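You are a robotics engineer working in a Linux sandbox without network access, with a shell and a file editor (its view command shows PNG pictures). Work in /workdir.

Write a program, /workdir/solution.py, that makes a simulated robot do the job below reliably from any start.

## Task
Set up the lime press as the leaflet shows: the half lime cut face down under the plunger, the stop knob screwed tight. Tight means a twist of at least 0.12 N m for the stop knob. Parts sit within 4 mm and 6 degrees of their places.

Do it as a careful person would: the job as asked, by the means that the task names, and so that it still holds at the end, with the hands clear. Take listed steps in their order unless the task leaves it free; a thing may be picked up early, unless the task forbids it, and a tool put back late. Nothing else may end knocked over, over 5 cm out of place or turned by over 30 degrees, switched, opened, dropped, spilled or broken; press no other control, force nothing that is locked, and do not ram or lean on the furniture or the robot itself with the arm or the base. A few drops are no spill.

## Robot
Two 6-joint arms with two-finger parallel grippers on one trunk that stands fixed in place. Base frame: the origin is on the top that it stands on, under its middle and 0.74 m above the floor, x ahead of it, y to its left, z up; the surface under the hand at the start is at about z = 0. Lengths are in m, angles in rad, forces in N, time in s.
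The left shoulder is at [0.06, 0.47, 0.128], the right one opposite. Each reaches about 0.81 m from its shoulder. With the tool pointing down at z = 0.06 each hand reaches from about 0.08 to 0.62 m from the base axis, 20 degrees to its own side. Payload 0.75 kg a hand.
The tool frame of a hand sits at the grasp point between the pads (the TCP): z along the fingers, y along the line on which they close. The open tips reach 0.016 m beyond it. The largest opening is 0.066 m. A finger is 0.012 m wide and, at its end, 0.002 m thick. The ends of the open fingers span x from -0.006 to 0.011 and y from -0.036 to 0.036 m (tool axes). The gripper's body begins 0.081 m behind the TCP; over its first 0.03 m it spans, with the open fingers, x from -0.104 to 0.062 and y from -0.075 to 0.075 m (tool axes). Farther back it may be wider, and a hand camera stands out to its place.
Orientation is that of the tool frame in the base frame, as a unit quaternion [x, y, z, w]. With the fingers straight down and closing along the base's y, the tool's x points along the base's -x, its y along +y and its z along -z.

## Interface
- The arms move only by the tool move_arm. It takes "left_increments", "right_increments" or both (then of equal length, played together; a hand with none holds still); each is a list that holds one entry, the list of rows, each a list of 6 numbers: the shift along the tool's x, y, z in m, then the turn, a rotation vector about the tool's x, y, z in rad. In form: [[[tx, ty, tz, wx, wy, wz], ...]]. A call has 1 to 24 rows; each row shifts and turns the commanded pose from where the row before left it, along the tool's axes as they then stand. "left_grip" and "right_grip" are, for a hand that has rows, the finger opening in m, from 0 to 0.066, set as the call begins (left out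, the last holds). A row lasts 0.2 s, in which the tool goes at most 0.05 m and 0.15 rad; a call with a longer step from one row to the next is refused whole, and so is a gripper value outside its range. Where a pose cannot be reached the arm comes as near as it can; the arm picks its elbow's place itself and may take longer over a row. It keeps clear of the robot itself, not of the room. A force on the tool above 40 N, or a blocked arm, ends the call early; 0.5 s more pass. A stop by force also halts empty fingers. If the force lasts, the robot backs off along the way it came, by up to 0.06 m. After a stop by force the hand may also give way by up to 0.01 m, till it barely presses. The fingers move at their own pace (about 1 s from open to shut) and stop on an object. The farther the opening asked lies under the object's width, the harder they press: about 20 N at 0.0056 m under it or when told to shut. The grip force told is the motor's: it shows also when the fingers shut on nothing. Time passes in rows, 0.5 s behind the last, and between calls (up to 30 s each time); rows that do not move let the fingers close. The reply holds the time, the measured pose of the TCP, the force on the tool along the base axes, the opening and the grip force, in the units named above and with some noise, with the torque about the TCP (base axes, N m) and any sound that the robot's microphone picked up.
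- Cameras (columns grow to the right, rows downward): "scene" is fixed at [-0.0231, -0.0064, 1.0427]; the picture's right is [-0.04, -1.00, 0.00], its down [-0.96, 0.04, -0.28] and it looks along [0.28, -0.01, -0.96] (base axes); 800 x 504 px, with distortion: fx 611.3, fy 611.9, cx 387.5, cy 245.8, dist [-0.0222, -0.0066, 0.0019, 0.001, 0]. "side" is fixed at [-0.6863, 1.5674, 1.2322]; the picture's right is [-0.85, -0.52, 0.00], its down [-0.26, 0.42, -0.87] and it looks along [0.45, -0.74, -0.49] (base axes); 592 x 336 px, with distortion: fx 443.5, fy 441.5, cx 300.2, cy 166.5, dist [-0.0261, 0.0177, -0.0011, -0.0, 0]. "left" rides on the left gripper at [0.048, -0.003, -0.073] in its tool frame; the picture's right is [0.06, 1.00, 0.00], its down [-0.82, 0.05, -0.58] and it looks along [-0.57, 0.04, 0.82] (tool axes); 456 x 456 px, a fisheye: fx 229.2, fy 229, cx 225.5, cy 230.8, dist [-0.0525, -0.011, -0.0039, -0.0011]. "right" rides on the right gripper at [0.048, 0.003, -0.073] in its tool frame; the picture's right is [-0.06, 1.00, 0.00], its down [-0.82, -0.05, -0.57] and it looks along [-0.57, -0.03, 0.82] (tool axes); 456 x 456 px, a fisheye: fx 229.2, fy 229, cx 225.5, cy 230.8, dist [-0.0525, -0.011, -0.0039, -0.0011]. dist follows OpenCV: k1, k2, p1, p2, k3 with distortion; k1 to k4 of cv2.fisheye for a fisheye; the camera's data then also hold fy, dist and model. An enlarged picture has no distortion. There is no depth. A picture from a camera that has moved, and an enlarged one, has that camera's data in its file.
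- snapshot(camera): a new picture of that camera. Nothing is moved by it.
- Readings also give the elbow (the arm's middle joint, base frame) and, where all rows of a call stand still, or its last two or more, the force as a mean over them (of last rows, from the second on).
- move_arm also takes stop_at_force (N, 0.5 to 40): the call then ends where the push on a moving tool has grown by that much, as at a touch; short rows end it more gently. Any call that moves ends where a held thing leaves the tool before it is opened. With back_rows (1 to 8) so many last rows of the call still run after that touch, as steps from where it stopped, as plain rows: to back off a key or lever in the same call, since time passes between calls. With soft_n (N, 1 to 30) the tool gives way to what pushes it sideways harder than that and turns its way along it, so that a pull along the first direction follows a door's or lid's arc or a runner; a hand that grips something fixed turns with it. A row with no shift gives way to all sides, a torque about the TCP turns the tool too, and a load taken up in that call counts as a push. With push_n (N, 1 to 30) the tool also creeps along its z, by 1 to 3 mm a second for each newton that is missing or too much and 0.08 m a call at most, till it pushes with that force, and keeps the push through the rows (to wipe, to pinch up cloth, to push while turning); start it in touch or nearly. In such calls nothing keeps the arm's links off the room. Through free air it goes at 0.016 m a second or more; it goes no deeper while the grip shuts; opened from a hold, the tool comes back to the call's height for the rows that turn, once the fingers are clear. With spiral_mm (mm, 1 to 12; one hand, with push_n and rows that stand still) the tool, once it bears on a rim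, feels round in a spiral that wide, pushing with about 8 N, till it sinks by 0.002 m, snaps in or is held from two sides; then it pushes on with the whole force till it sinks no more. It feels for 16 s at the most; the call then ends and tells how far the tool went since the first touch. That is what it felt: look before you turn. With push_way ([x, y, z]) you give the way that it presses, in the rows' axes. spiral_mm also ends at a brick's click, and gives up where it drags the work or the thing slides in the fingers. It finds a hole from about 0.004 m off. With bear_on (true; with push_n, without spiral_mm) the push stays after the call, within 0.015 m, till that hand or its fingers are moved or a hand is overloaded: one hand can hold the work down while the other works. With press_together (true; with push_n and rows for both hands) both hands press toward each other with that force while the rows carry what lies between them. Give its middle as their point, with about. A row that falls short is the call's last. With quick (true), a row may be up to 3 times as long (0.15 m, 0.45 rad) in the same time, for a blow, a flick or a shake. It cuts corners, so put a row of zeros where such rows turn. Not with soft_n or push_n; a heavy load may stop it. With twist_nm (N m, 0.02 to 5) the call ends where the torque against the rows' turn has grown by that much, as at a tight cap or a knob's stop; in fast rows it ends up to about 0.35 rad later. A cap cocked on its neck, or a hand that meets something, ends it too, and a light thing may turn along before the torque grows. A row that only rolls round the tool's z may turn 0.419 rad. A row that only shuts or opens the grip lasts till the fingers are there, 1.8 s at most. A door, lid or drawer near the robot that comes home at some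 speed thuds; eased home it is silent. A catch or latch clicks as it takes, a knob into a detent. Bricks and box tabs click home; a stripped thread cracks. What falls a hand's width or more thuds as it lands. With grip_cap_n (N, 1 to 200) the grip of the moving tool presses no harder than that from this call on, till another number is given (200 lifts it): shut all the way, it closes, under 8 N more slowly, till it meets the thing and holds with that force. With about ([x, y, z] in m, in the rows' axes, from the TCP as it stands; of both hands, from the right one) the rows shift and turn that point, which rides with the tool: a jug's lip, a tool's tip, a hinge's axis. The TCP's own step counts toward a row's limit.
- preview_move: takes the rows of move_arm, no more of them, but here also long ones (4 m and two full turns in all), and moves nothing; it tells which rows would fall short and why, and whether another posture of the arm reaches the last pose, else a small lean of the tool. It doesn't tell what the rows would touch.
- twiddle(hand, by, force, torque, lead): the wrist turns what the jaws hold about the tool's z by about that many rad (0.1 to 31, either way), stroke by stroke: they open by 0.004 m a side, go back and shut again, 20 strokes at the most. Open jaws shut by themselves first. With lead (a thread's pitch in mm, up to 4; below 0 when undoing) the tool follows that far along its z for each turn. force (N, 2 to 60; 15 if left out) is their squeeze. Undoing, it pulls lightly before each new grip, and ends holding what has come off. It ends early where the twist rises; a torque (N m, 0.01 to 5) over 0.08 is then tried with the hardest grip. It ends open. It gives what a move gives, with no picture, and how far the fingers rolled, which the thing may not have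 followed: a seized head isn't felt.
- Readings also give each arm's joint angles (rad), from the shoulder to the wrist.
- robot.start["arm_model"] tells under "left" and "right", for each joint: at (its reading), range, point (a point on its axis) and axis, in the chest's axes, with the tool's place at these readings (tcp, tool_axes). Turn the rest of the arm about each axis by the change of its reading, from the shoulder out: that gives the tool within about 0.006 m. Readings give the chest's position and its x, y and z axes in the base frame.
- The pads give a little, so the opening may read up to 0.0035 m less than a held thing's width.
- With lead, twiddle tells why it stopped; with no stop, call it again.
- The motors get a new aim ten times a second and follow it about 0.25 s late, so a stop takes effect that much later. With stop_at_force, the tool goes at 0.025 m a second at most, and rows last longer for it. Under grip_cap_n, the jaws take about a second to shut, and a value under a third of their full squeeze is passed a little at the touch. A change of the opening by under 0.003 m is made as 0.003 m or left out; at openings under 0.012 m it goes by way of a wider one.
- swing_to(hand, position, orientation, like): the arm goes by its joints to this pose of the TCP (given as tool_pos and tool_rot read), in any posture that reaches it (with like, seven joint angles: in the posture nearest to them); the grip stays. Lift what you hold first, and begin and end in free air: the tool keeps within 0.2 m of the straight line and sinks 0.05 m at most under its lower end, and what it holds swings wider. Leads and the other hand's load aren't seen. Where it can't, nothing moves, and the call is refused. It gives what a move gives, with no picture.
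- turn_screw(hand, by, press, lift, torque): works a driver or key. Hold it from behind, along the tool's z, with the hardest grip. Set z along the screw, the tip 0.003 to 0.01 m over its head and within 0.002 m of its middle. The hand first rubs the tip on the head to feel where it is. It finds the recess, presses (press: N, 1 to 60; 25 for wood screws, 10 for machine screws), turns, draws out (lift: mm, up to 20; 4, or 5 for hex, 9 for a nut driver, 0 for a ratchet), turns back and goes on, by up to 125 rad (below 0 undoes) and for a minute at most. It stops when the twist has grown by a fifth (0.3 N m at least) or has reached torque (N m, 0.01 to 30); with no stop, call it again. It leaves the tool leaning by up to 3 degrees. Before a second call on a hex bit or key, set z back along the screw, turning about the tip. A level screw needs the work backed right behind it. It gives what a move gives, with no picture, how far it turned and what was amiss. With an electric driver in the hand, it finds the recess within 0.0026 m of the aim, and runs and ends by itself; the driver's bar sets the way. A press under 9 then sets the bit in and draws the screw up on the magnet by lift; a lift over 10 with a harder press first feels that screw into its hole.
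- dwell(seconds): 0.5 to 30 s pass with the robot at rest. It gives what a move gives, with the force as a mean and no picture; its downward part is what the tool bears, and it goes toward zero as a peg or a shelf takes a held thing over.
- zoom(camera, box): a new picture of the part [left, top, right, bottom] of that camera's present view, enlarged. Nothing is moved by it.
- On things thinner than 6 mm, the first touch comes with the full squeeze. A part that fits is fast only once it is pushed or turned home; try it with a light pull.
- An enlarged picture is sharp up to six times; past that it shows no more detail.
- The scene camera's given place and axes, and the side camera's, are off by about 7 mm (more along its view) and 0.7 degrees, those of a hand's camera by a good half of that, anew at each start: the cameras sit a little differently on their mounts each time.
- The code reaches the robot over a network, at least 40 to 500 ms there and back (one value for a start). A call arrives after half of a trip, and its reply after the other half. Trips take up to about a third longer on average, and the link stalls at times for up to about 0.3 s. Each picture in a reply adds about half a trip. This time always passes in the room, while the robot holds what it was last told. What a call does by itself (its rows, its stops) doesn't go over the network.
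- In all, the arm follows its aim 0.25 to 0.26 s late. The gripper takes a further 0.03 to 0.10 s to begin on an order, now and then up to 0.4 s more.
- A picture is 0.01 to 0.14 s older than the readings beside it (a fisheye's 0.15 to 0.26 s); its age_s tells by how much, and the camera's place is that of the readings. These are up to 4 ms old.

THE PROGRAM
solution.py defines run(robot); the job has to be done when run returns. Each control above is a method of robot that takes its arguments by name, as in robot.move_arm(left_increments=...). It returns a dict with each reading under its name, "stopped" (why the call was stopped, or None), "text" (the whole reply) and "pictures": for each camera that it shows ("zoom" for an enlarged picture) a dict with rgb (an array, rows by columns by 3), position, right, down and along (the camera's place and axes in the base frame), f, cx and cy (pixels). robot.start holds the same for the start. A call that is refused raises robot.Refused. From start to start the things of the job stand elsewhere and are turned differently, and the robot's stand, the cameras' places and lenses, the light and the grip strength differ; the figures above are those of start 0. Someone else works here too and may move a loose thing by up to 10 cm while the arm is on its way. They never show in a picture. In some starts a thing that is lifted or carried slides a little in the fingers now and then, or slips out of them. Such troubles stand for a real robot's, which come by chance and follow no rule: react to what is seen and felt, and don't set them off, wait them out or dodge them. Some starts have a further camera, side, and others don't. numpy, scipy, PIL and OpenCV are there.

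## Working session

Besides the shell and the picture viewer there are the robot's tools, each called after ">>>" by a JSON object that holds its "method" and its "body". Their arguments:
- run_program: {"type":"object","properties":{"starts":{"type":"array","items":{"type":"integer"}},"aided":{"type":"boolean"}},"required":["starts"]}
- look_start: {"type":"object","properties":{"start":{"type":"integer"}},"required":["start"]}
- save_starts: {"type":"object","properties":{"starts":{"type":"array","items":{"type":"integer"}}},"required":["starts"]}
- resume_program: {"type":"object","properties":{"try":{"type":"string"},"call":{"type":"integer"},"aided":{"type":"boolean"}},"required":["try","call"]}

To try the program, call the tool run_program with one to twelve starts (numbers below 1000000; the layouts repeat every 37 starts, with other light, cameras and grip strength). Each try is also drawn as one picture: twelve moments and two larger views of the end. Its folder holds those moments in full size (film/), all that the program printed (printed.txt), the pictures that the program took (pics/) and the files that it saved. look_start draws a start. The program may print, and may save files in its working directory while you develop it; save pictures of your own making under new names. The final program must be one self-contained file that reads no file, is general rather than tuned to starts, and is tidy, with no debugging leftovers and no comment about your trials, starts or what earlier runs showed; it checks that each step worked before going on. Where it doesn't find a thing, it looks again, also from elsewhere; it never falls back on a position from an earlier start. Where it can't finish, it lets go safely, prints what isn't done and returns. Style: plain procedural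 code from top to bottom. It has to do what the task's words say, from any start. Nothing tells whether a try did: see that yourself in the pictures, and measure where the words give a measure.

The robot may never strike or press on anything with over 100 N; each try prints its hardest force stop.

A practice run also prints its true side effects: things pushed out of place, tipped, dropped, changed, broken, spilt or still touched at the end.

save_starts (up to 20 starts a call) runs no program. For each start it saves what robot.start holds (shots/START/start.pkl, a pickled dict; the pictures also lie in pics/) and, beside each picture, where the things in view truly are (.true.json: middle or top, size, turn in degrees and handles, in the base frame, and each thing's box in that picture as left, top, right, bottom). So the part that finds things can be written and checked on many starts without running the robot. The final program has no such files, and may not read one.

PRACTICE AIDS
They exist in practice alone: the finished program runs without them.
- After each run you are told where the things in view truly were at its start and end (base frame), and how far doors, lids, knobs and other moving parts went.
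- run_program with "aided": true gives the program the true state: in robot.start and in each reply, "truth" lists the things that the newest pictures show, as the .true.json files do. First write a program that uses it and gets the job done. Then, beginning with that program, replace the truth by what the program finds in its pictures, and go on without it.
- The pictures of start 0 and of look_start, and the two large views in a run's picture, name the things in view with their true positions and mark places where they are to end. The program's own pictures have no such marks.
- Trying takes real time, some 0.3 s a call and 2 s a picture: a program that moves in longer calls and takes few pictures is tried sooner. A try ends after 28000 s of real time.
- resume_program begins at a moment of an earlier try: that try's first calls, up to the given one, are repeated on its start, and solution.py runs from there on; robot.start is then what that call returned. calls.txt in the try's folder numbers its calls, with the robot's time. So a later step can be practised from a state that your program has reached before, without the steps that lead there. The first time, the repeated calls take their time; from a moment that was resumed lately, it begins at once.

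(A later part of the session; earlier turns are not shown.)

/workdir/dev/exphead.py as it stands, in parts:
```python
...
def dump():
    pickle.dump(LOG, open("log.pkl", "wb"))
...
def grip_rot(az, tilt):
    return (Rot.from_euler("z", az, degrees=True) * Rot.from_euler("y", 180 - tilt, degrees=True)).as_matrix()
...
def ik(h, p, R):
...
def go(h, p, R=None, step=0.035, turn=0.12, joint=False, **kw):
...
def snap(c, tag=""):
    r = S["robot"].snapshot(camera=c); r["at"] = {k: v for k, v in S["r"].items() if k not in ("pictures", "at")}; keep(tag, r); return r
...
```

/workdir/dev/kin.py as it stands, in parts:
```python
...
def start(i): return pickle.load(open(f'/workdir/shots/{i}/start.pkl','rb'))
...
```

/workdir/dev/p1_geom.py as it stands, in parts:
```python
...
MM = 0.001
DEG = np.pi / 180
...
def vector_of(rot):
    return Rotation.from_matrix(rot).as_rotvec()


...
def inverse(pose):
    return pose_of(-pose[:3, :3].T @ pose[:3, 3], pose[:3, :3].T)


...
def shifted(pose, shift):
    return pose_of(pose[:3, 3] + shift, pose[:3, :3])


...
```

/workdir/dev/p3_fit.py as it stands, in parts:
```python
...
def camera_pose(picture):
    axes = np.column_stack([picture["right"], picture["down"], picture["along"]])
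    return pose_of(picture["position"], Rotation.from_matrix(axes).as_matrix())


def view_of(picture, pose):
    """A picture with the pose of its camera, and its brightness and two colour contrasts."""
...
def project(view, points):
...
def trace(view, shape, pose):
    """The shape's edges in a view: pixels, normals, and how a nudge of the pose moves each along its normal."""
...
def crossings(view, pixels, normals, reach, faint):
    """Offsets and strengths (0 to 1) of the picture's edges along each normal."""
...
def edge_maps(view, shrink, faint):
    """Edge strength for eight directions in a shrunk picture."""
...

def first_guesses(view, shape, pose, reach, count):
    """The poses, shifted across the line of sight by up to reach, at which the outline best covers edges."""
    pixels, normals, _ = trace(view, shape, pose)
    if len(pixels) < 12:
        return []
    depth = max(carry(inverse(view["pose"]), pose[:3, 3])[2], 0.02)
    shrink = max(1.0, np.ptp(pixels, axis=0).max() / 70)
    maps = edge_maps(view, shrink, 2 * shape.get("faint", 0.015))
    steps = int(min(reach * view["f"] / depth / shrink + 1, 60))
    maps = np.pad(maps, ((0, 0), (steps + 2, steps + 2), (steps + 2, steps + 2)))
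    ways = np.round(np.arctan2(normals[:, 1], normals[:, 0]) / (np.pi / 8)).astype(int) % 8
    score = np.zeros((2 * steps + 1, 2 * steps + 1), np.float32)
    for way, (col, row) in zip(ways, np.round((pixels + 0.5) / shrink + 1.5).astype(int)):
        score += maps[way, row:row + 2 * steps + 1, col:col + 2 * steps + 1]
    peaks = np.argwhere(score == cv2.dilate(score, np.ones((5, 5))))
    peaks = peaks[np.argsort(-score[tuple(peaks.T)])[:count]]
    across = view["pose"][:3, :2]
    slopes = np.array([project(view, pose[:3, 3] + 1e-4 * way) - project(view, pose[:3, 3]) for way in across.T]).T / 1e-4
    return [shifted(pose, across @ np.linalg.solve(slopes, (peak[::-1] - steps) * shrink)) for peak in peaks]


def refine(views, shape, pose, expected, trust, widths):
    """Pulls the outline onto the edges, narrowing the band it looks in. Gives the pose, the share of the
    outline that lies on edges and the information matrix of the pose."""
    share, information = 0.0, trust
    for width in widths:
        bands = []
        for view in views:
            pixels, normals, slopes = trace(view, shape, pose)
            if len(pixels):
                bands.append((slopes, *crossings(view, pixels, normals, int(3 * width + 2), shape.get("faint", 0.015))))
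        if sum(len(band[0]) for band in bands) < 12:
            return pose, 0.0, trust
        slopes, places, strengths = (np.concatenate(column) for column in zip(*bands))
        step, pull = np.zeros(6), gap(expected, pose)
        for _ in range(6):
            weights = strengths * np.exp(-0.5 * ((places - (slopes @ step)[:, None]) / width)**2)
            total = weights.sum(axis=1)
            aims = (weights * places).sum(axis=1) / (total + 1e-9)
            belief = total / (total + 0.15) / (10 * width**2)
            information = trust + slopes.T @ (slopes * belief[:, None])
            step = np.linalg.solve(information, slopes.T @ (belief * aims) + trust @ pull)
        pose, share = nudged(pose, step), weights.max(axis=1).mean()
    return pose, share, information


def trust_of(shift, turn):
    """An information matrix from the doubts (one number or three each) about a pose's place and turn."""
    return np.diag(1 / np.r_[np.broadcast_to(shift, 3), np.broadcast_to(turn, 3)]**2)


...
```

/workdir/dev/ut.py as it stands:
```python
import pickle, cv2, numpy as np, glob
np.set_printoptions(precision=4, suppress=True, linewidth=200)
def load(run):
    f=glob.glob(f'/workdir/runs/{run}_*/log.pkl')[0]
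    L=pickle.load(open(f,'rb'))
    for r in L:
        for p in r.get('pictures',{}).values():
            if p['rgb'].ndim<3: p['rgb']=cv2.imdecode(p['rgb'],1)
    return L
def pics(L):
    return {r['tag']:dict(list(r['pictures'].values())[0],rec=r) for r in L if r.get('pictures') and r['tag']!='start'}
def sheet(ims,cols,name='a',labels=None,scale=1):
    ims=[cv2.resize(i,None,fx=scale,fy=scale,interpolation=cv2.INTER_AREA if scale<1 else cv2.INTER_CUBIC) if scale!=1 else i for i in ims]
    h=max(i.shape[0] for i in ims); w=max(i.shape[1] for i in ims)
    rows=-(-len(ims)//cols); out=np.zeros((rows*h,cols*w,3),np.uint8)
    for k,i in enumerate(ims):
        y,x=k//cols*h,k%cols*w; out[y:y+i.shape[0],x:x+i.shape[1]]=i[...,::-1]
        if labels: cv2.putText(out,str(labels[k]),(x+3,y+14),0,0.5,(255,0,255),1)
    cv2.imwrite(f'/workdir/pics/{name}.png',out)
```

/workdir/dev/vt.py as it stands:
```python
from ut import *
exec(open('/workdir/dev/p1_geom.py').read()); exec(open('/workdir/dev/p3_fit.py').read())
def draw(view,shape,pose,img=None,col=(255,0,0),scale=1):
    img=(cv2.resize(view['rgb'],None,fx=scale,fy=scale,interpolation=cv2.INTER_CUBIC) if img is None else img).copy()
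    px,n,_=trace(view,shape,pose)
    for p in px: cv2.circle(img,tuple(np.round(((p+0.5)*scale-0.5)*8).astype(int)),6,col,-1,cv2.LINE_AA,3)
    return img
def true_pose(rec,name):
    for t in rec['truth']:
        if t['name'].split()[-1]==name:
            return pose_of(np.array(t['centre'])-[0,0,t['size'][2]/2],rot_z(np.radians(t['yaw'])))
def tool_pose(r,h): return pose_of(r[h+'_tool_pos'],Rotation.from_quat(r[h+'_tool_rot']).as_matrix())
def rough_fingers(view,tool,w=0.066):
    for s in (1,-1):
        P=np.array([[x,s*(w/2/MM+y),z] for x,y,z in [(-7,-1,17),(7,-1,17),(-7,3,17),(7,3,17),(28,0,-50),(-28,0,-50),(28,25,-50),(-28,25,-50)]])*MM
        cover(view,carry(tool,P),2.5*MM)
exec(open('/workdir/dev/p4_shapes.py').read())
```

View /workdir/pics/a.png

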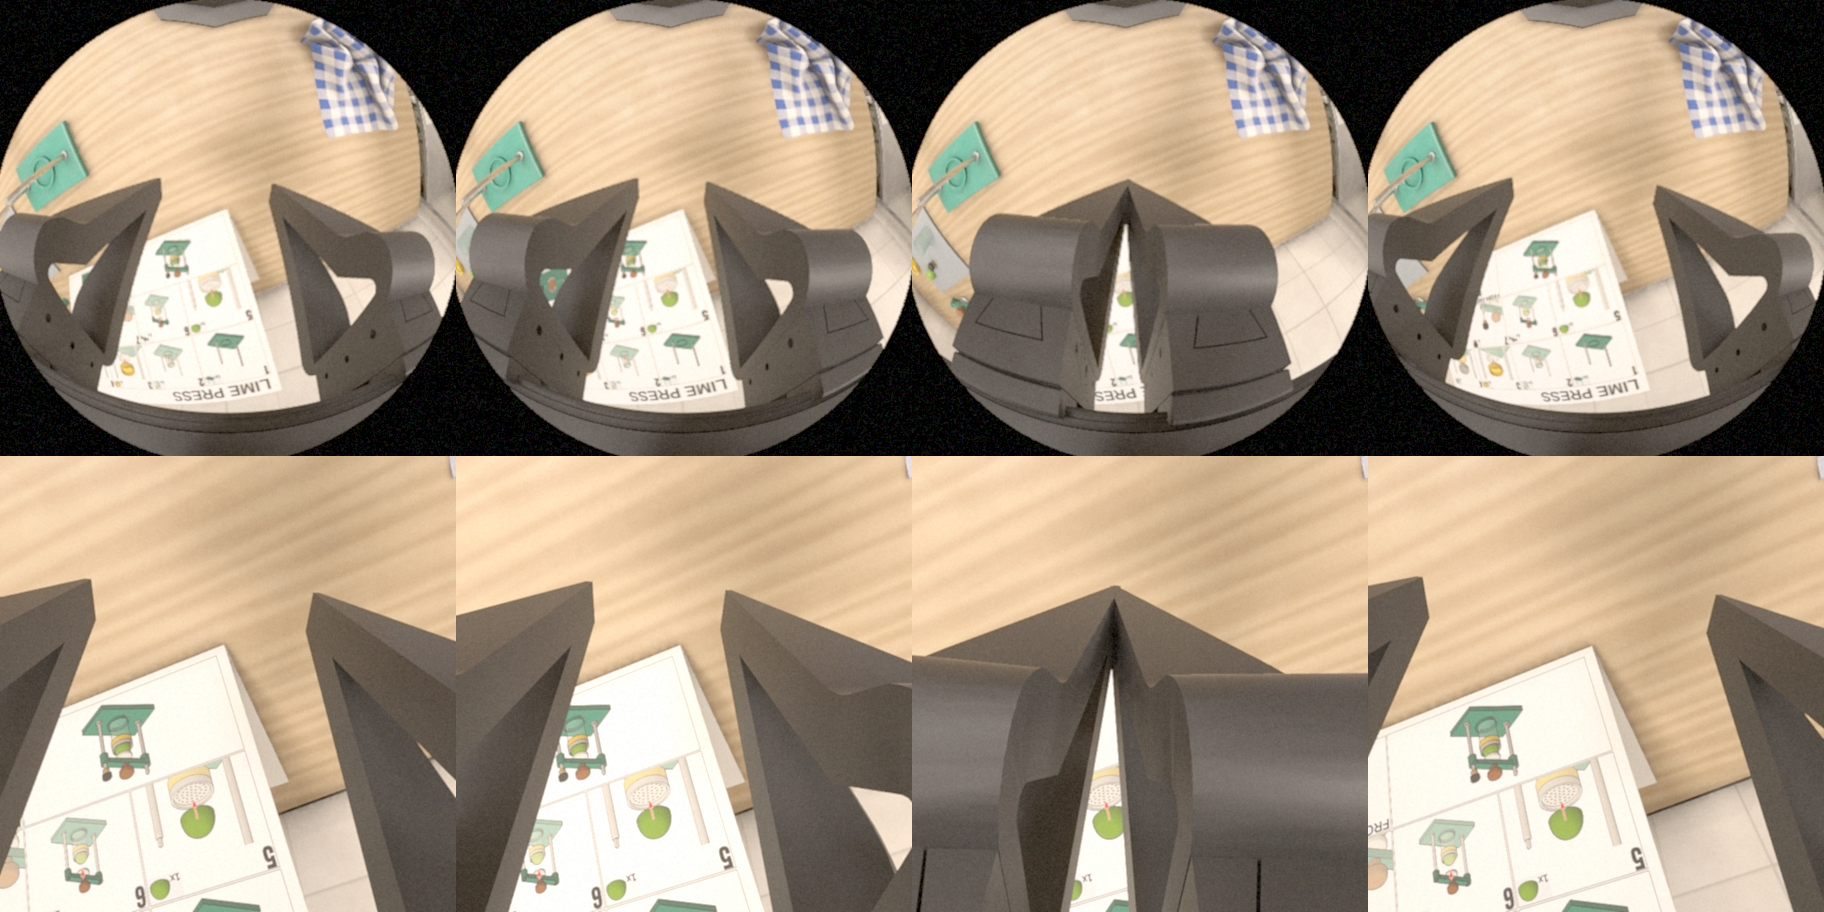

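```bash
cd /workdir/dev; cat > /tmp/e2.py <<'EOF'
import sys; sys.path.insert(0,'/workdir/dev')
from vt import *
from kin import start
for h in ('left','right'):
    M=[]
    for i in range(37):
        s=start(i); m=inverse(tool_pose(s,h))@camera_pose(s['pictures'][h]); M.append(np.r_[m[:3,3]/MM,vector_of(m[:3,:3])/DEG,s['pictures'][h]['f'],s['pictures'][h]['cx'],s['pictures'][h]['cy'],s[h+'_gripper_width']/MM])
    M=np.array(M); print(h,M.mean(0),M.std(0))
ims=[]
for i in range(12):
    im=start(i)['pictures']['right']['rgb'][140:400]
    ims.append(np.clip((im/255.)**0.6*255,0,255).astype(np.uint8))
sheet(ims,3,'a')
EOF
python3 /tmp/e2.py
```

```text
left [ 47.6437  -1.7222 -72.7669 -28.0566 -26.4257  83.6007 229.2    225.5    230.8     65.9946] [0.1805 0.1341 0.1813 0.0749 0.0753 0.0574 0.     0.     0.     0.0655]
right [ 46.8064   3.2338 -72.7436 -26.8465 -28.5134  90.2286 229.2    225.5    230.8     65.9946] [0.2093 0.1454 0.2163 0.0609 0.0795 0.0635 0.     0.     0.     0.0655]
```

View /workdir/pics/a.png

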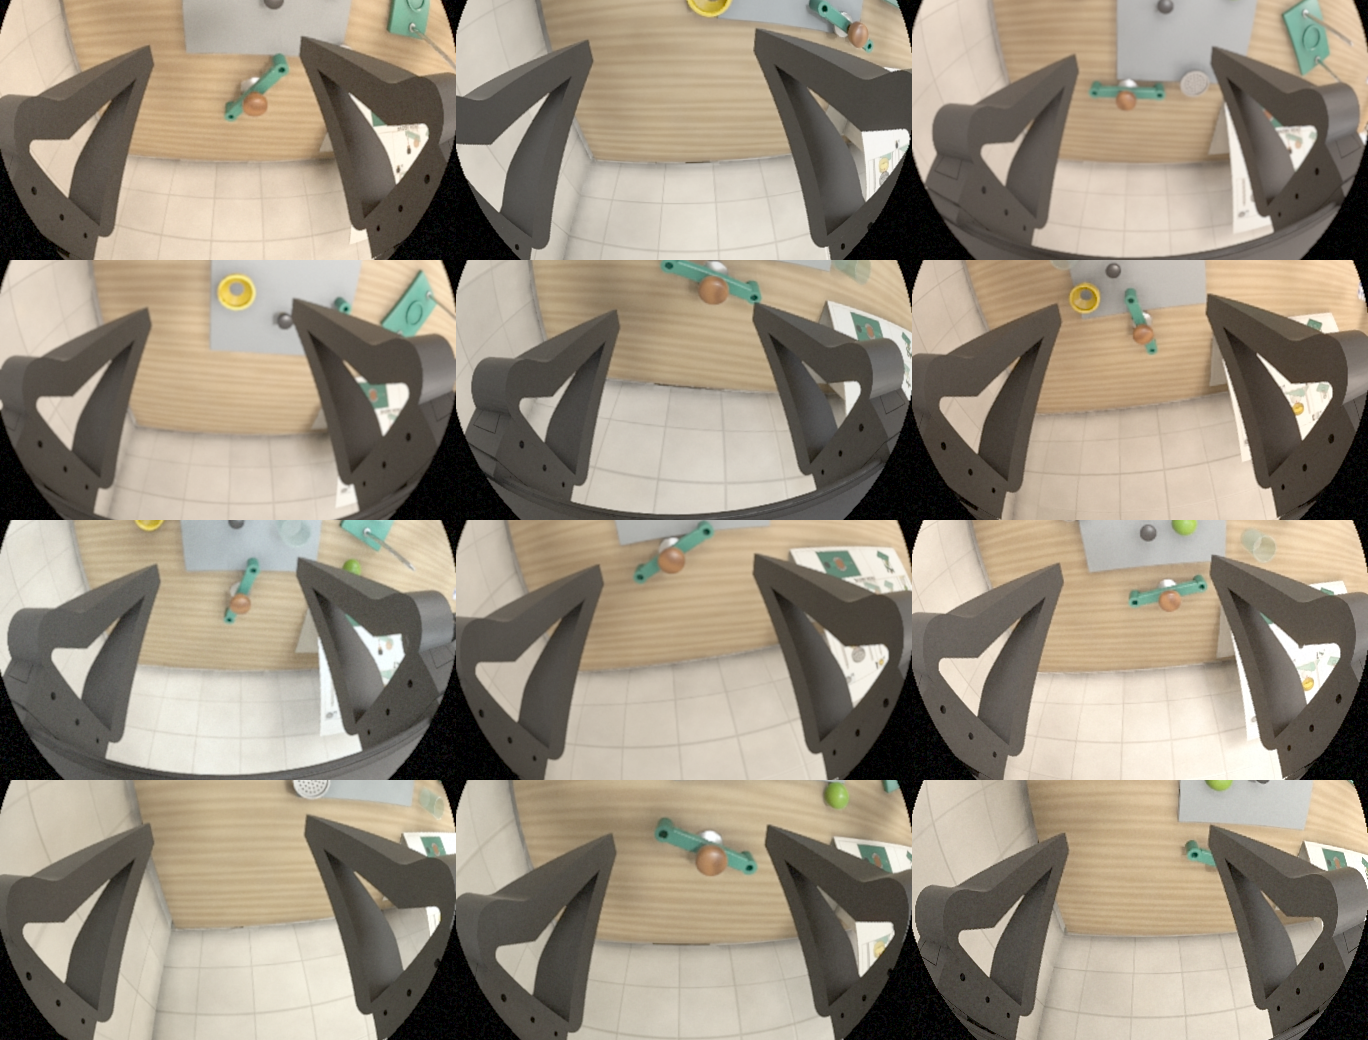

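```bash
cd /workdir/dev; cat > fing.py <<'EOF'
from vt import *
from kin import start
def lines(d,w):
    L=[]
    for s in (1,-1):
        def P(x,y,z): return np.array([x*MM,s*(w/2+y*MM),z*MM])
        A=P(d['ax'],d['ay'],d['az']); B=P(d['bx'],d['by'],d['bz'])
        B2=P(d['ex'],d['ey'],d['bz']); C=P(d['cx'],d['cy'],-45)
        A2=P(d['fx'],d['fy'],d['az']); Dd=P(d['dx'],d['dy'],-15)
        L+=[(A+.12*(B-A),B-.12*(B-A)),(B2+.03*(C-B2),C),(A2+.04*(Dd-A2),Dd)]
    return {'lines':L,'faint':0.05}
d=dict(ax=6,ay=0,az=16,bx=-6,by=0,bz=16,ex=-6,ey=0,cx=-24,cy=1,fx=6,fy=1.5,dx=14,dy=15)
V=[]
for h in ('left','right'):
    for i in range(37):
        s=start(i); p=s['pictures'][h]; V.append(([(view_of(p,inverse(tool_pose(s,h))@camera_pose(p)),0.066)]))
L=load('009'); P=pics(L); G=[]
for k in range(4):
    for t in ('fl%d'%k,'flz%d'%k):
        p=P[t]; r=p['rec']['at']
        if r['left_gripper_width']>0.01: G.append((view_of(p,inverse(tool_pose(r,'left'))@camera_pose(p)),r['left_gripper_width']))
if __name__=='__main__':
    ims=[]
    for v,w in G[::2]+[V[k][0] for k in (37,38,39)]:
        ims.append(draw(v,lines(d,w),np.eye(4)))
    sheet(ims,3,'a')
    # back-project hand-picked pixels
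EOF
python3 fing.py
```

```text
(no output)
```

View /workdir/pics/a.png

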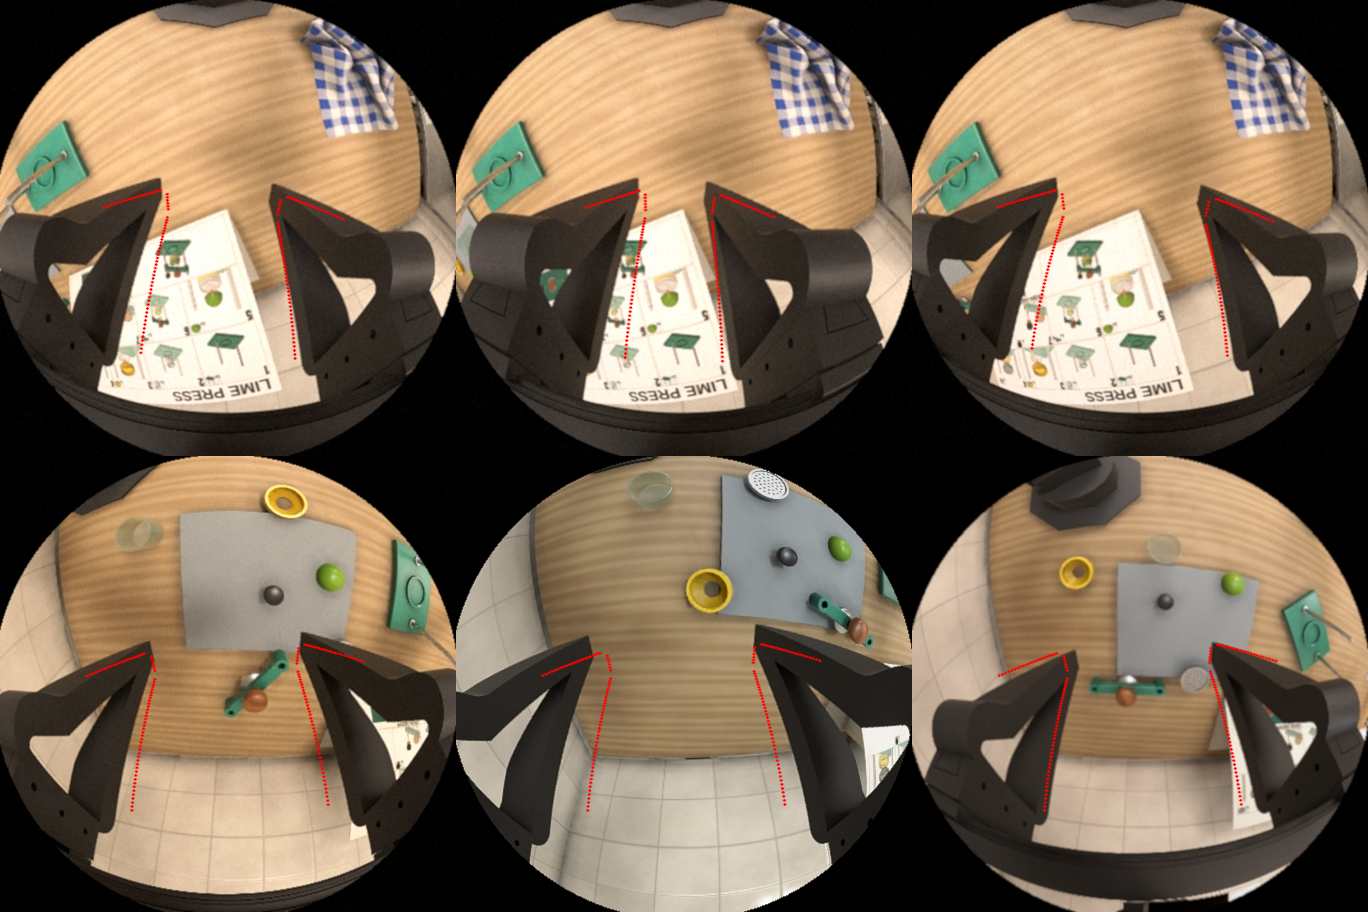

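```bash
cd /workdir/dev; python3 - <<'EOF'
s=open('p3_fit.py').read()
a=s.index('def first_guesses'); b=s.index('def refine')
s=s[:a]+'''def first_guesses(view, shape, expected, doubt, tries):
    """Poses drawn from the doubt, each shifted across the line of sight to where its outline best covers edges."""
    pixels = trace(view, shape, expected)[0]
    if len(pixels) < 12:
        return []
    across = view["pose"][:3, :2]
    slopes = (project(view, expected[:3, 3] + 1e-4 * across.T) - project(view, expected[:3, 3])).T / 1e-4
    shrink = max(1.0, np.ptp(pixels, axis=0).max() / 70)
    spread = np.sqrt(np.linalg.eigvalsh(slopes @ across.T @ doubt[:3, :3] @ across @ slopes.T)[-1])
    steps = int(min(2.5 * spread / shrink + 2, 45))
    maps = np.pad(edge_maps(view, shrink, 2 * shape.get("faint", 0.015)), [(0, 0)] + [(steps + 2, steps + 2)] * 2)
    draws = np.random.default_rng(0).multivariate_normal(np.zeros(6), doubt, tries)
    draws[0] = 0
    draws[:, :3] -= 0.6 * draws[:, :3] @ across @ across.T
    found = []
    for seed in (nudged(expected, draw) for draw in draws):
        spots, normals, _ = trace(view, shape, seed)
        ways = np.round(np.arctan2(normals[:, 1], normals[:, 0]) / (np.pi / 8)).astype(int) % 8
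        score = np.zeros((2 * steps + 1, 2 * steps + 1), np.float32)
        for way, (col, row) in zip(ways, np.round((spots + 0.5) / shrink + 1.5).astype(int)):
            score += maps[way, row:row + 2 * steps + 1, col:col + 2 * steps + 1]
        peaks = np.argwhere(score == cv2.dilate(score, np.ones((5, 5))))
        for row, col in peaks[np.argsort(-score[tuple(peaks.T)])[:2]]:
            shift = across @ np.linalg.solve(slopes, np.array([col - steps, row - steps]) * shrink)
            found.append((score[row, col] / max(len(spots), len(pixels)), shifted(seed, shift)))
    return [pose for _, pose in sorted(found, key=lambda pair: -pair[0])[:2 + tries // 6]]


'''+s[b:]
a=s.index('def trust_of')
s=s[:a]+'''def doubt_of(shift, turn):
    """The covariance of a pose from the spreads (one number or three each) of its place and its turn."""
    return np.diag(np.r_[np.broadcast_to(shift, 3), np.broadcast_to(turn, 3)]**2)


def fit(views, shape, expected, doubt, tries=0):
    """The best fit of a shape near the expected pose, searched for from so many seeds in the first view."""
    trust = np.linalg.inv(doubt)
    starts = [expected] + (first_guesses(views[0], shape, expected, doubt, tries) if tries else [])
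    rough = [refine(views, shape, start, expected, trust, (5, 3, 2, 1.4)) for start in starts]
    marks = [share - 0.002 * gap(expected, pose) @ trust @ gap(expected, pose) for pose, share, _ in rough]
    return refine(views, shape, rough[np.argmax(marks)][0], expected, trust, (1.2, 1.0))
'''
open('p3_fit.py','w').write(s)
EOF
cat > fing2.py <<'EOF'
from fing import *
import time
d.update(cy=5,dy=17)
groups=[[g,np.eye(4)] for g in V]+[[G,np.eye(4)]]
DO=doubt_of(5*MM,0.4*DEG); keys=list(d)
def refit(tries):
    sh=[]
    for g in groups:
        v,w=g[0][0]
        g[1],s,_=fit([v],lines(d,w),np.eye(4),DO,tries); sh.append(s)
    print(np.sort(sh).round(2))
    return np.array(sh)
def bundle(widths,use):
    K=len(keys); d0=dict(d); gs=[g for g,u in zip(groups,use) if u]
    for wd in widths:
        H=np.zeros((K+6*len(gs),)*2); bands=[]
        for gi,(views,T) in enumerate(gs):
            for v,w in views:
                sh=lines(d,w); px,n,J=trace(v,sh,T)
                JD=np.zeros((len(px),K))
                from scipy.spatial import cKDTree
                for ki,k in enumerate(keys):
                    p2,n2,_=trace(v,lines({**d,k:d[k]+0.01},w),T); dd,i=cKDTree(np.c_[p2,n2*10]).query(np.c_[px,n*10])
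                    JD[:,ki]=np.where(dd<0.6,((p2[i]-px)*n).sum(1)/0.01,0)
                JJ=np.zeros((len(px),K+6*len(gs))); JJ[:,:K]=JD; JJ[:,K+6*gi:K+6*gi+6]=J
                bands.append((JJ,*crossings(v,px,n,int(3*wd+2),0.05)))
        J,pl,st=(np.concatenate(c) for c in zip(*bands))
        sig=np.array([{'az':0.05,'bz':0.05,'ax':.3,'bx':.3,'ay':0.3}.get(k,4) for k in keys])
        tr=np.r_[1/sig**2,np.tile(1/np.diag(DO),len(gs))]
        pull=np.r_[[d0[k]-d[k] for k in keys],np.concatenate([gap(np.eye(4),g[1]) for g in gs])]
        step=np.zeros(len(tr))
        for _ in range(4):
            wt=st*np.exp(-.5*((pl-(J@step)[:,None])/wd)**2); tot=wt.sum(1); aim=(wt*pl).sum(1)/(tot+1e-9); b=tot/(tot+.15)/(10*wd*wd)
            I=np.diag(tr)+J.T@(J*b[:,None]); step=np.linalg.solve(I,J.T@(b*aim)+tr*pull)
        for ki,k in enumerate(keys): d[k]+=step[ki]
        for gi,g in enumerate(gs): g[1]=nudged(g[1],step[K+6*gi:K+6*gi+6])
    sd=np.sqrt(np.diag(np.linalg.inv(I)))
    print('share %.2f'%wt.max(1).mean(),', '.join(f'{k}={d[k]:.2f}±{sd[i]:.2f}' for i,k in enumerate(keys)))
t=time.time(); sh=refit(12); print(time.time()-t)
bundle((6,5,4,3,2),sh>np.percentile(sh,20)); sh=refit(12)
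bundle((4,3,2,1.5,1,1),sh>-1); sh=refit(12)
E=np.array([gap(g[1],np.eye(4)) for g in groups]); print(E.mean(0)*1e3,E.std(0)*1e3, np.abs(E).max(0)*1e3, E[-1]*1e3, E[11]*1e3)
pickle.dump(d,open('fing.pkl','wb'))
ims=[draw(v,lines(d,w),groups[-1][1]) for v,w in G[:6]]+[draw(groups[k][0][0][0],lines(d,.066),groups[k][1]) for k in np.argsort(sh)[:6]]
sheet(ims,4,'a')
EOF
python3 fing2.py
```

```text
[0.44 0.48 0.49 0.61 0.62 0.63 0.63 0.63 0.63 0.63 0.64 0.64 0.64 0.64 0.64 0.65 0.65 0.65 0.65 0.65 0.66 0.66 0.66 0.66 0.66 0.66 0.66 0.67 0.67 0.67 0.67 0.67 0.67 0.67 0.67 0.67 0.67 0.67 0.67
 0.67 0.67 0.68 0.68 0.68 0.68 0.68 0.68 0.69 0.69 0.69 0.69 0.69 0.69 0.7  0.7  0.7  0.7  0.7  0.7  0.7  0.71 0.71 0.71 0.71 0.71 0.71 0.72 0.72 0.72 0.72 0.72 0.72 0.72 0.72 0.72]
2.7957067489624023
share 0.97 ax=6.00±0.30, ay=-0.46±0.23, az=16.00±0.05, bx=-6.00±0.30, by=-0.02±0.35, bz=16.00±0.05, ex=-3.04±1.22, ey=0.00±0.52, cx=-24.45±1.03, cy=5.80±0.46, fx=7.59±0.91, fy=1.72±2.53, dx=13.68±0.91, dy=15.62±2.47
[0.51 0.59 0.88 0.9  0.91 0.92 0.92 0.93 0.94 0.94 0.94 0.94 0.94 0.94 0.94 0.94 0.94 0.95 0.95 0.95 0.95 0.95 0.95 0.95 0.95 0.95 0.95 0.95 0.95 0.95 0.95 0.95 0.95 0.96 0.96 0.96 0.96 0.96 0.96
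 0.96 0.96 0.96 0.96 0.96 0.96 0.96 0.96 0.96 0.96 0.96 0.96 0.96 0.97 0.97 0.97 0.97 0.97 0.97 0.97 0.97 0.97 0.97 0.97 0.97 0.97 0.97 0.97 0.97 0.97 0.97 0.98 0.98 0.98 0.98 0.98]
share 0.95 ax=5.95±0.30, ay=-0.81±0.17, az=16.01±0.05, bx=-6.00±0.30, by=0.72±0.20, bz=16.00±0.05, ex=-1.82±0.77, ey=-0.12±0.27, cx=-23.89±0.76, cy=5.98±0.27, fx=8.26±0.69, fy=1.97±1.44, dx=14.60±0.64, dy=14.88±1.12
[0.88 0.9  0.91 0.93 0.93 0.93 0.94 0.94 0.94 0.94 0.94 0.94 0.95 0.95 0.95 0.95 0.95 0.95 0.95 0.95 0.95 0.95 0.95 0.95 0.95 0.95 0.95 0.95 0.95 0.95 0.96 0.96 0.96 0.96 0.96 0.96 0.96 0.96 0.96
 0.96 0.96 0.96 0.96 0.96 0.96 0.96 0.96 0.97 0.97 0.97 0.97 0.97 0.97 0.97 0.97 0.97 0.97 0.97 0.97 0.97 0.97 0.97 0.97 0.97 0.97 0.97 0.97 0.98 0.98 0.98 0.98 0.98 0.98 0.98 0.98]
[-0.0011  0.3242  0.0703  0.6567 -0.0193  0.4292] [3.9388 2.1776 3.9623 1.9113 0.7688 2.3794] [9.5554 4.5394 8.7217 6.1256 1.7709 6.7233] [ 1.4557 -3.6131  3.6291  3.9114 -0.0347  0.8834] [ 1.4942 -3.4409  3.9437  3.0672  0.1961  1.1359]
```

View /workdir/pics/a.png

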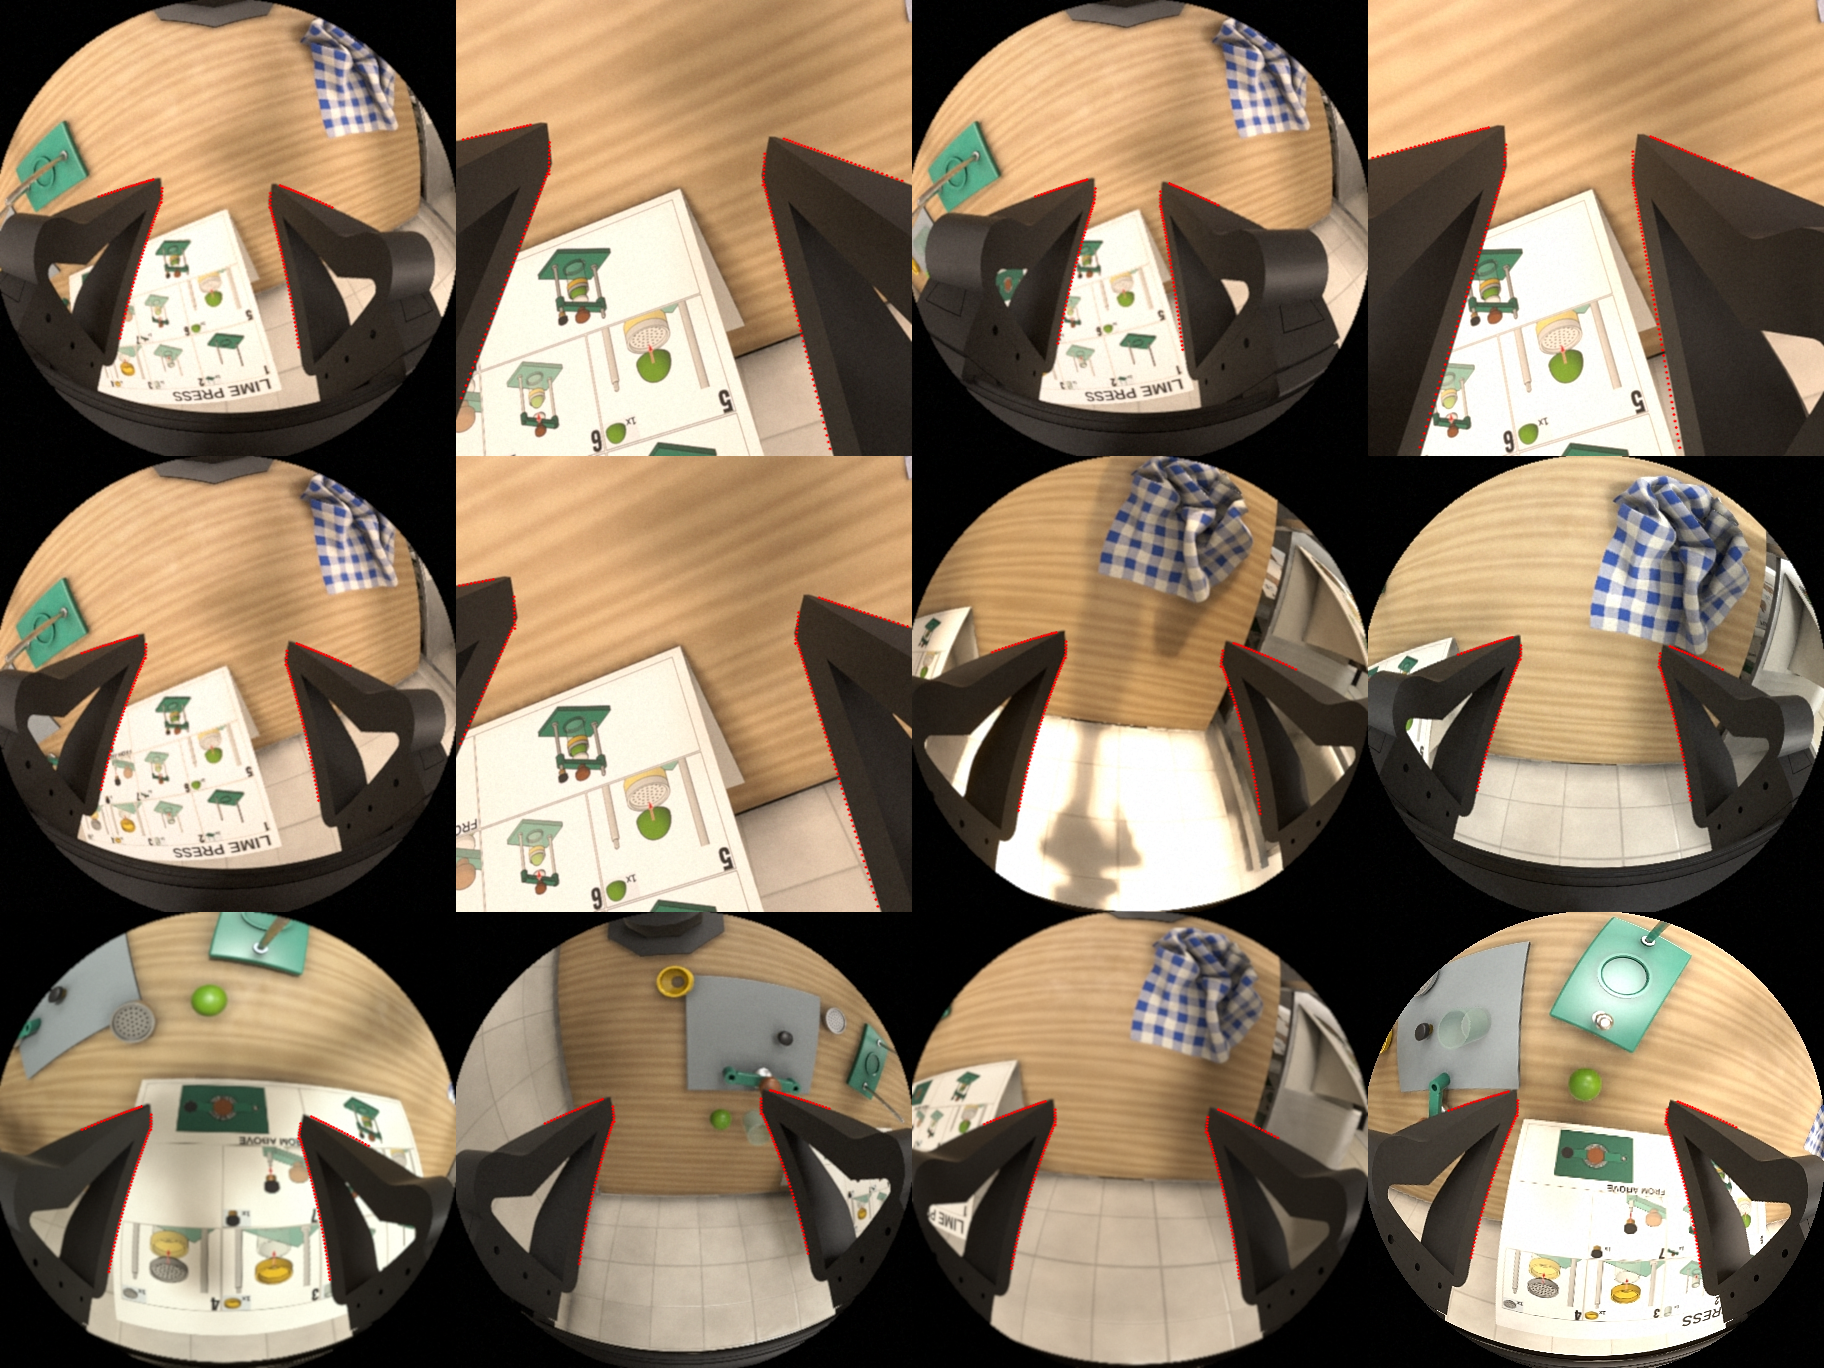

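```bash
cd /workdir/dev; cat exphead.py - > ../solution.py <<'EOF'
def main(robot):
    T = {t["name"].split()[-1]: np.array(t["centre"]) for t in robot.start["truth"]}
    go("left", [0.30, 0.42, 0.27], grip_rot(-10, 0), joint=True)
    rng = np.random.default_rng(1)
    B, Bo = T["base"], T["board"]
    n = 0
    while n < 30:
        near_base = n % 10 >= 6
        c = B if near_base else Bo
        z = rng.uniform(0.23, 0.28) if near_base else rng.uniform(0.12, 0.2)
        p = np.r_[c[:2] + rng.uniform(-0.06, 0.06, 2), z]
        rad = np.degrees(np.arctan2(p[1] + 0.47, p[0] - 0.06))
        tilt = rng.uniform(0, 35); az = rad + rng.uniform(-100, 100)
        p[:2] -= (z - 0.05) * np.tan(np.radians(tilt * 0.8)) * np.array([np.cos(np.radians(az)), np.sin(np.radians(az))]) * (0 if near_base else 0.5)
        R = grip_rot(az, tilt)
        try:
            q = ik("right", p, R)
        except AssertionError:
            continue
        if q[2] < 0.3 or abs(q[3]) > 1.5 or not 0.5 < q[4] < 2.1 or abs(q[5]) > 2.9 or p[0] > 0.42:
            continue
        if n % 10 in (0, 6):
            go("right", [Bo[0] - 0.03, Bo[1] - 0.03, 0.26], grip_rot(45, 5), joint=True)
        go("right", p, R, joint=True, rest=3, tag="m%d" % n)
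        snap("right", "s%d" % n)
        n += 1
EOF
```

```text
(no output)
```

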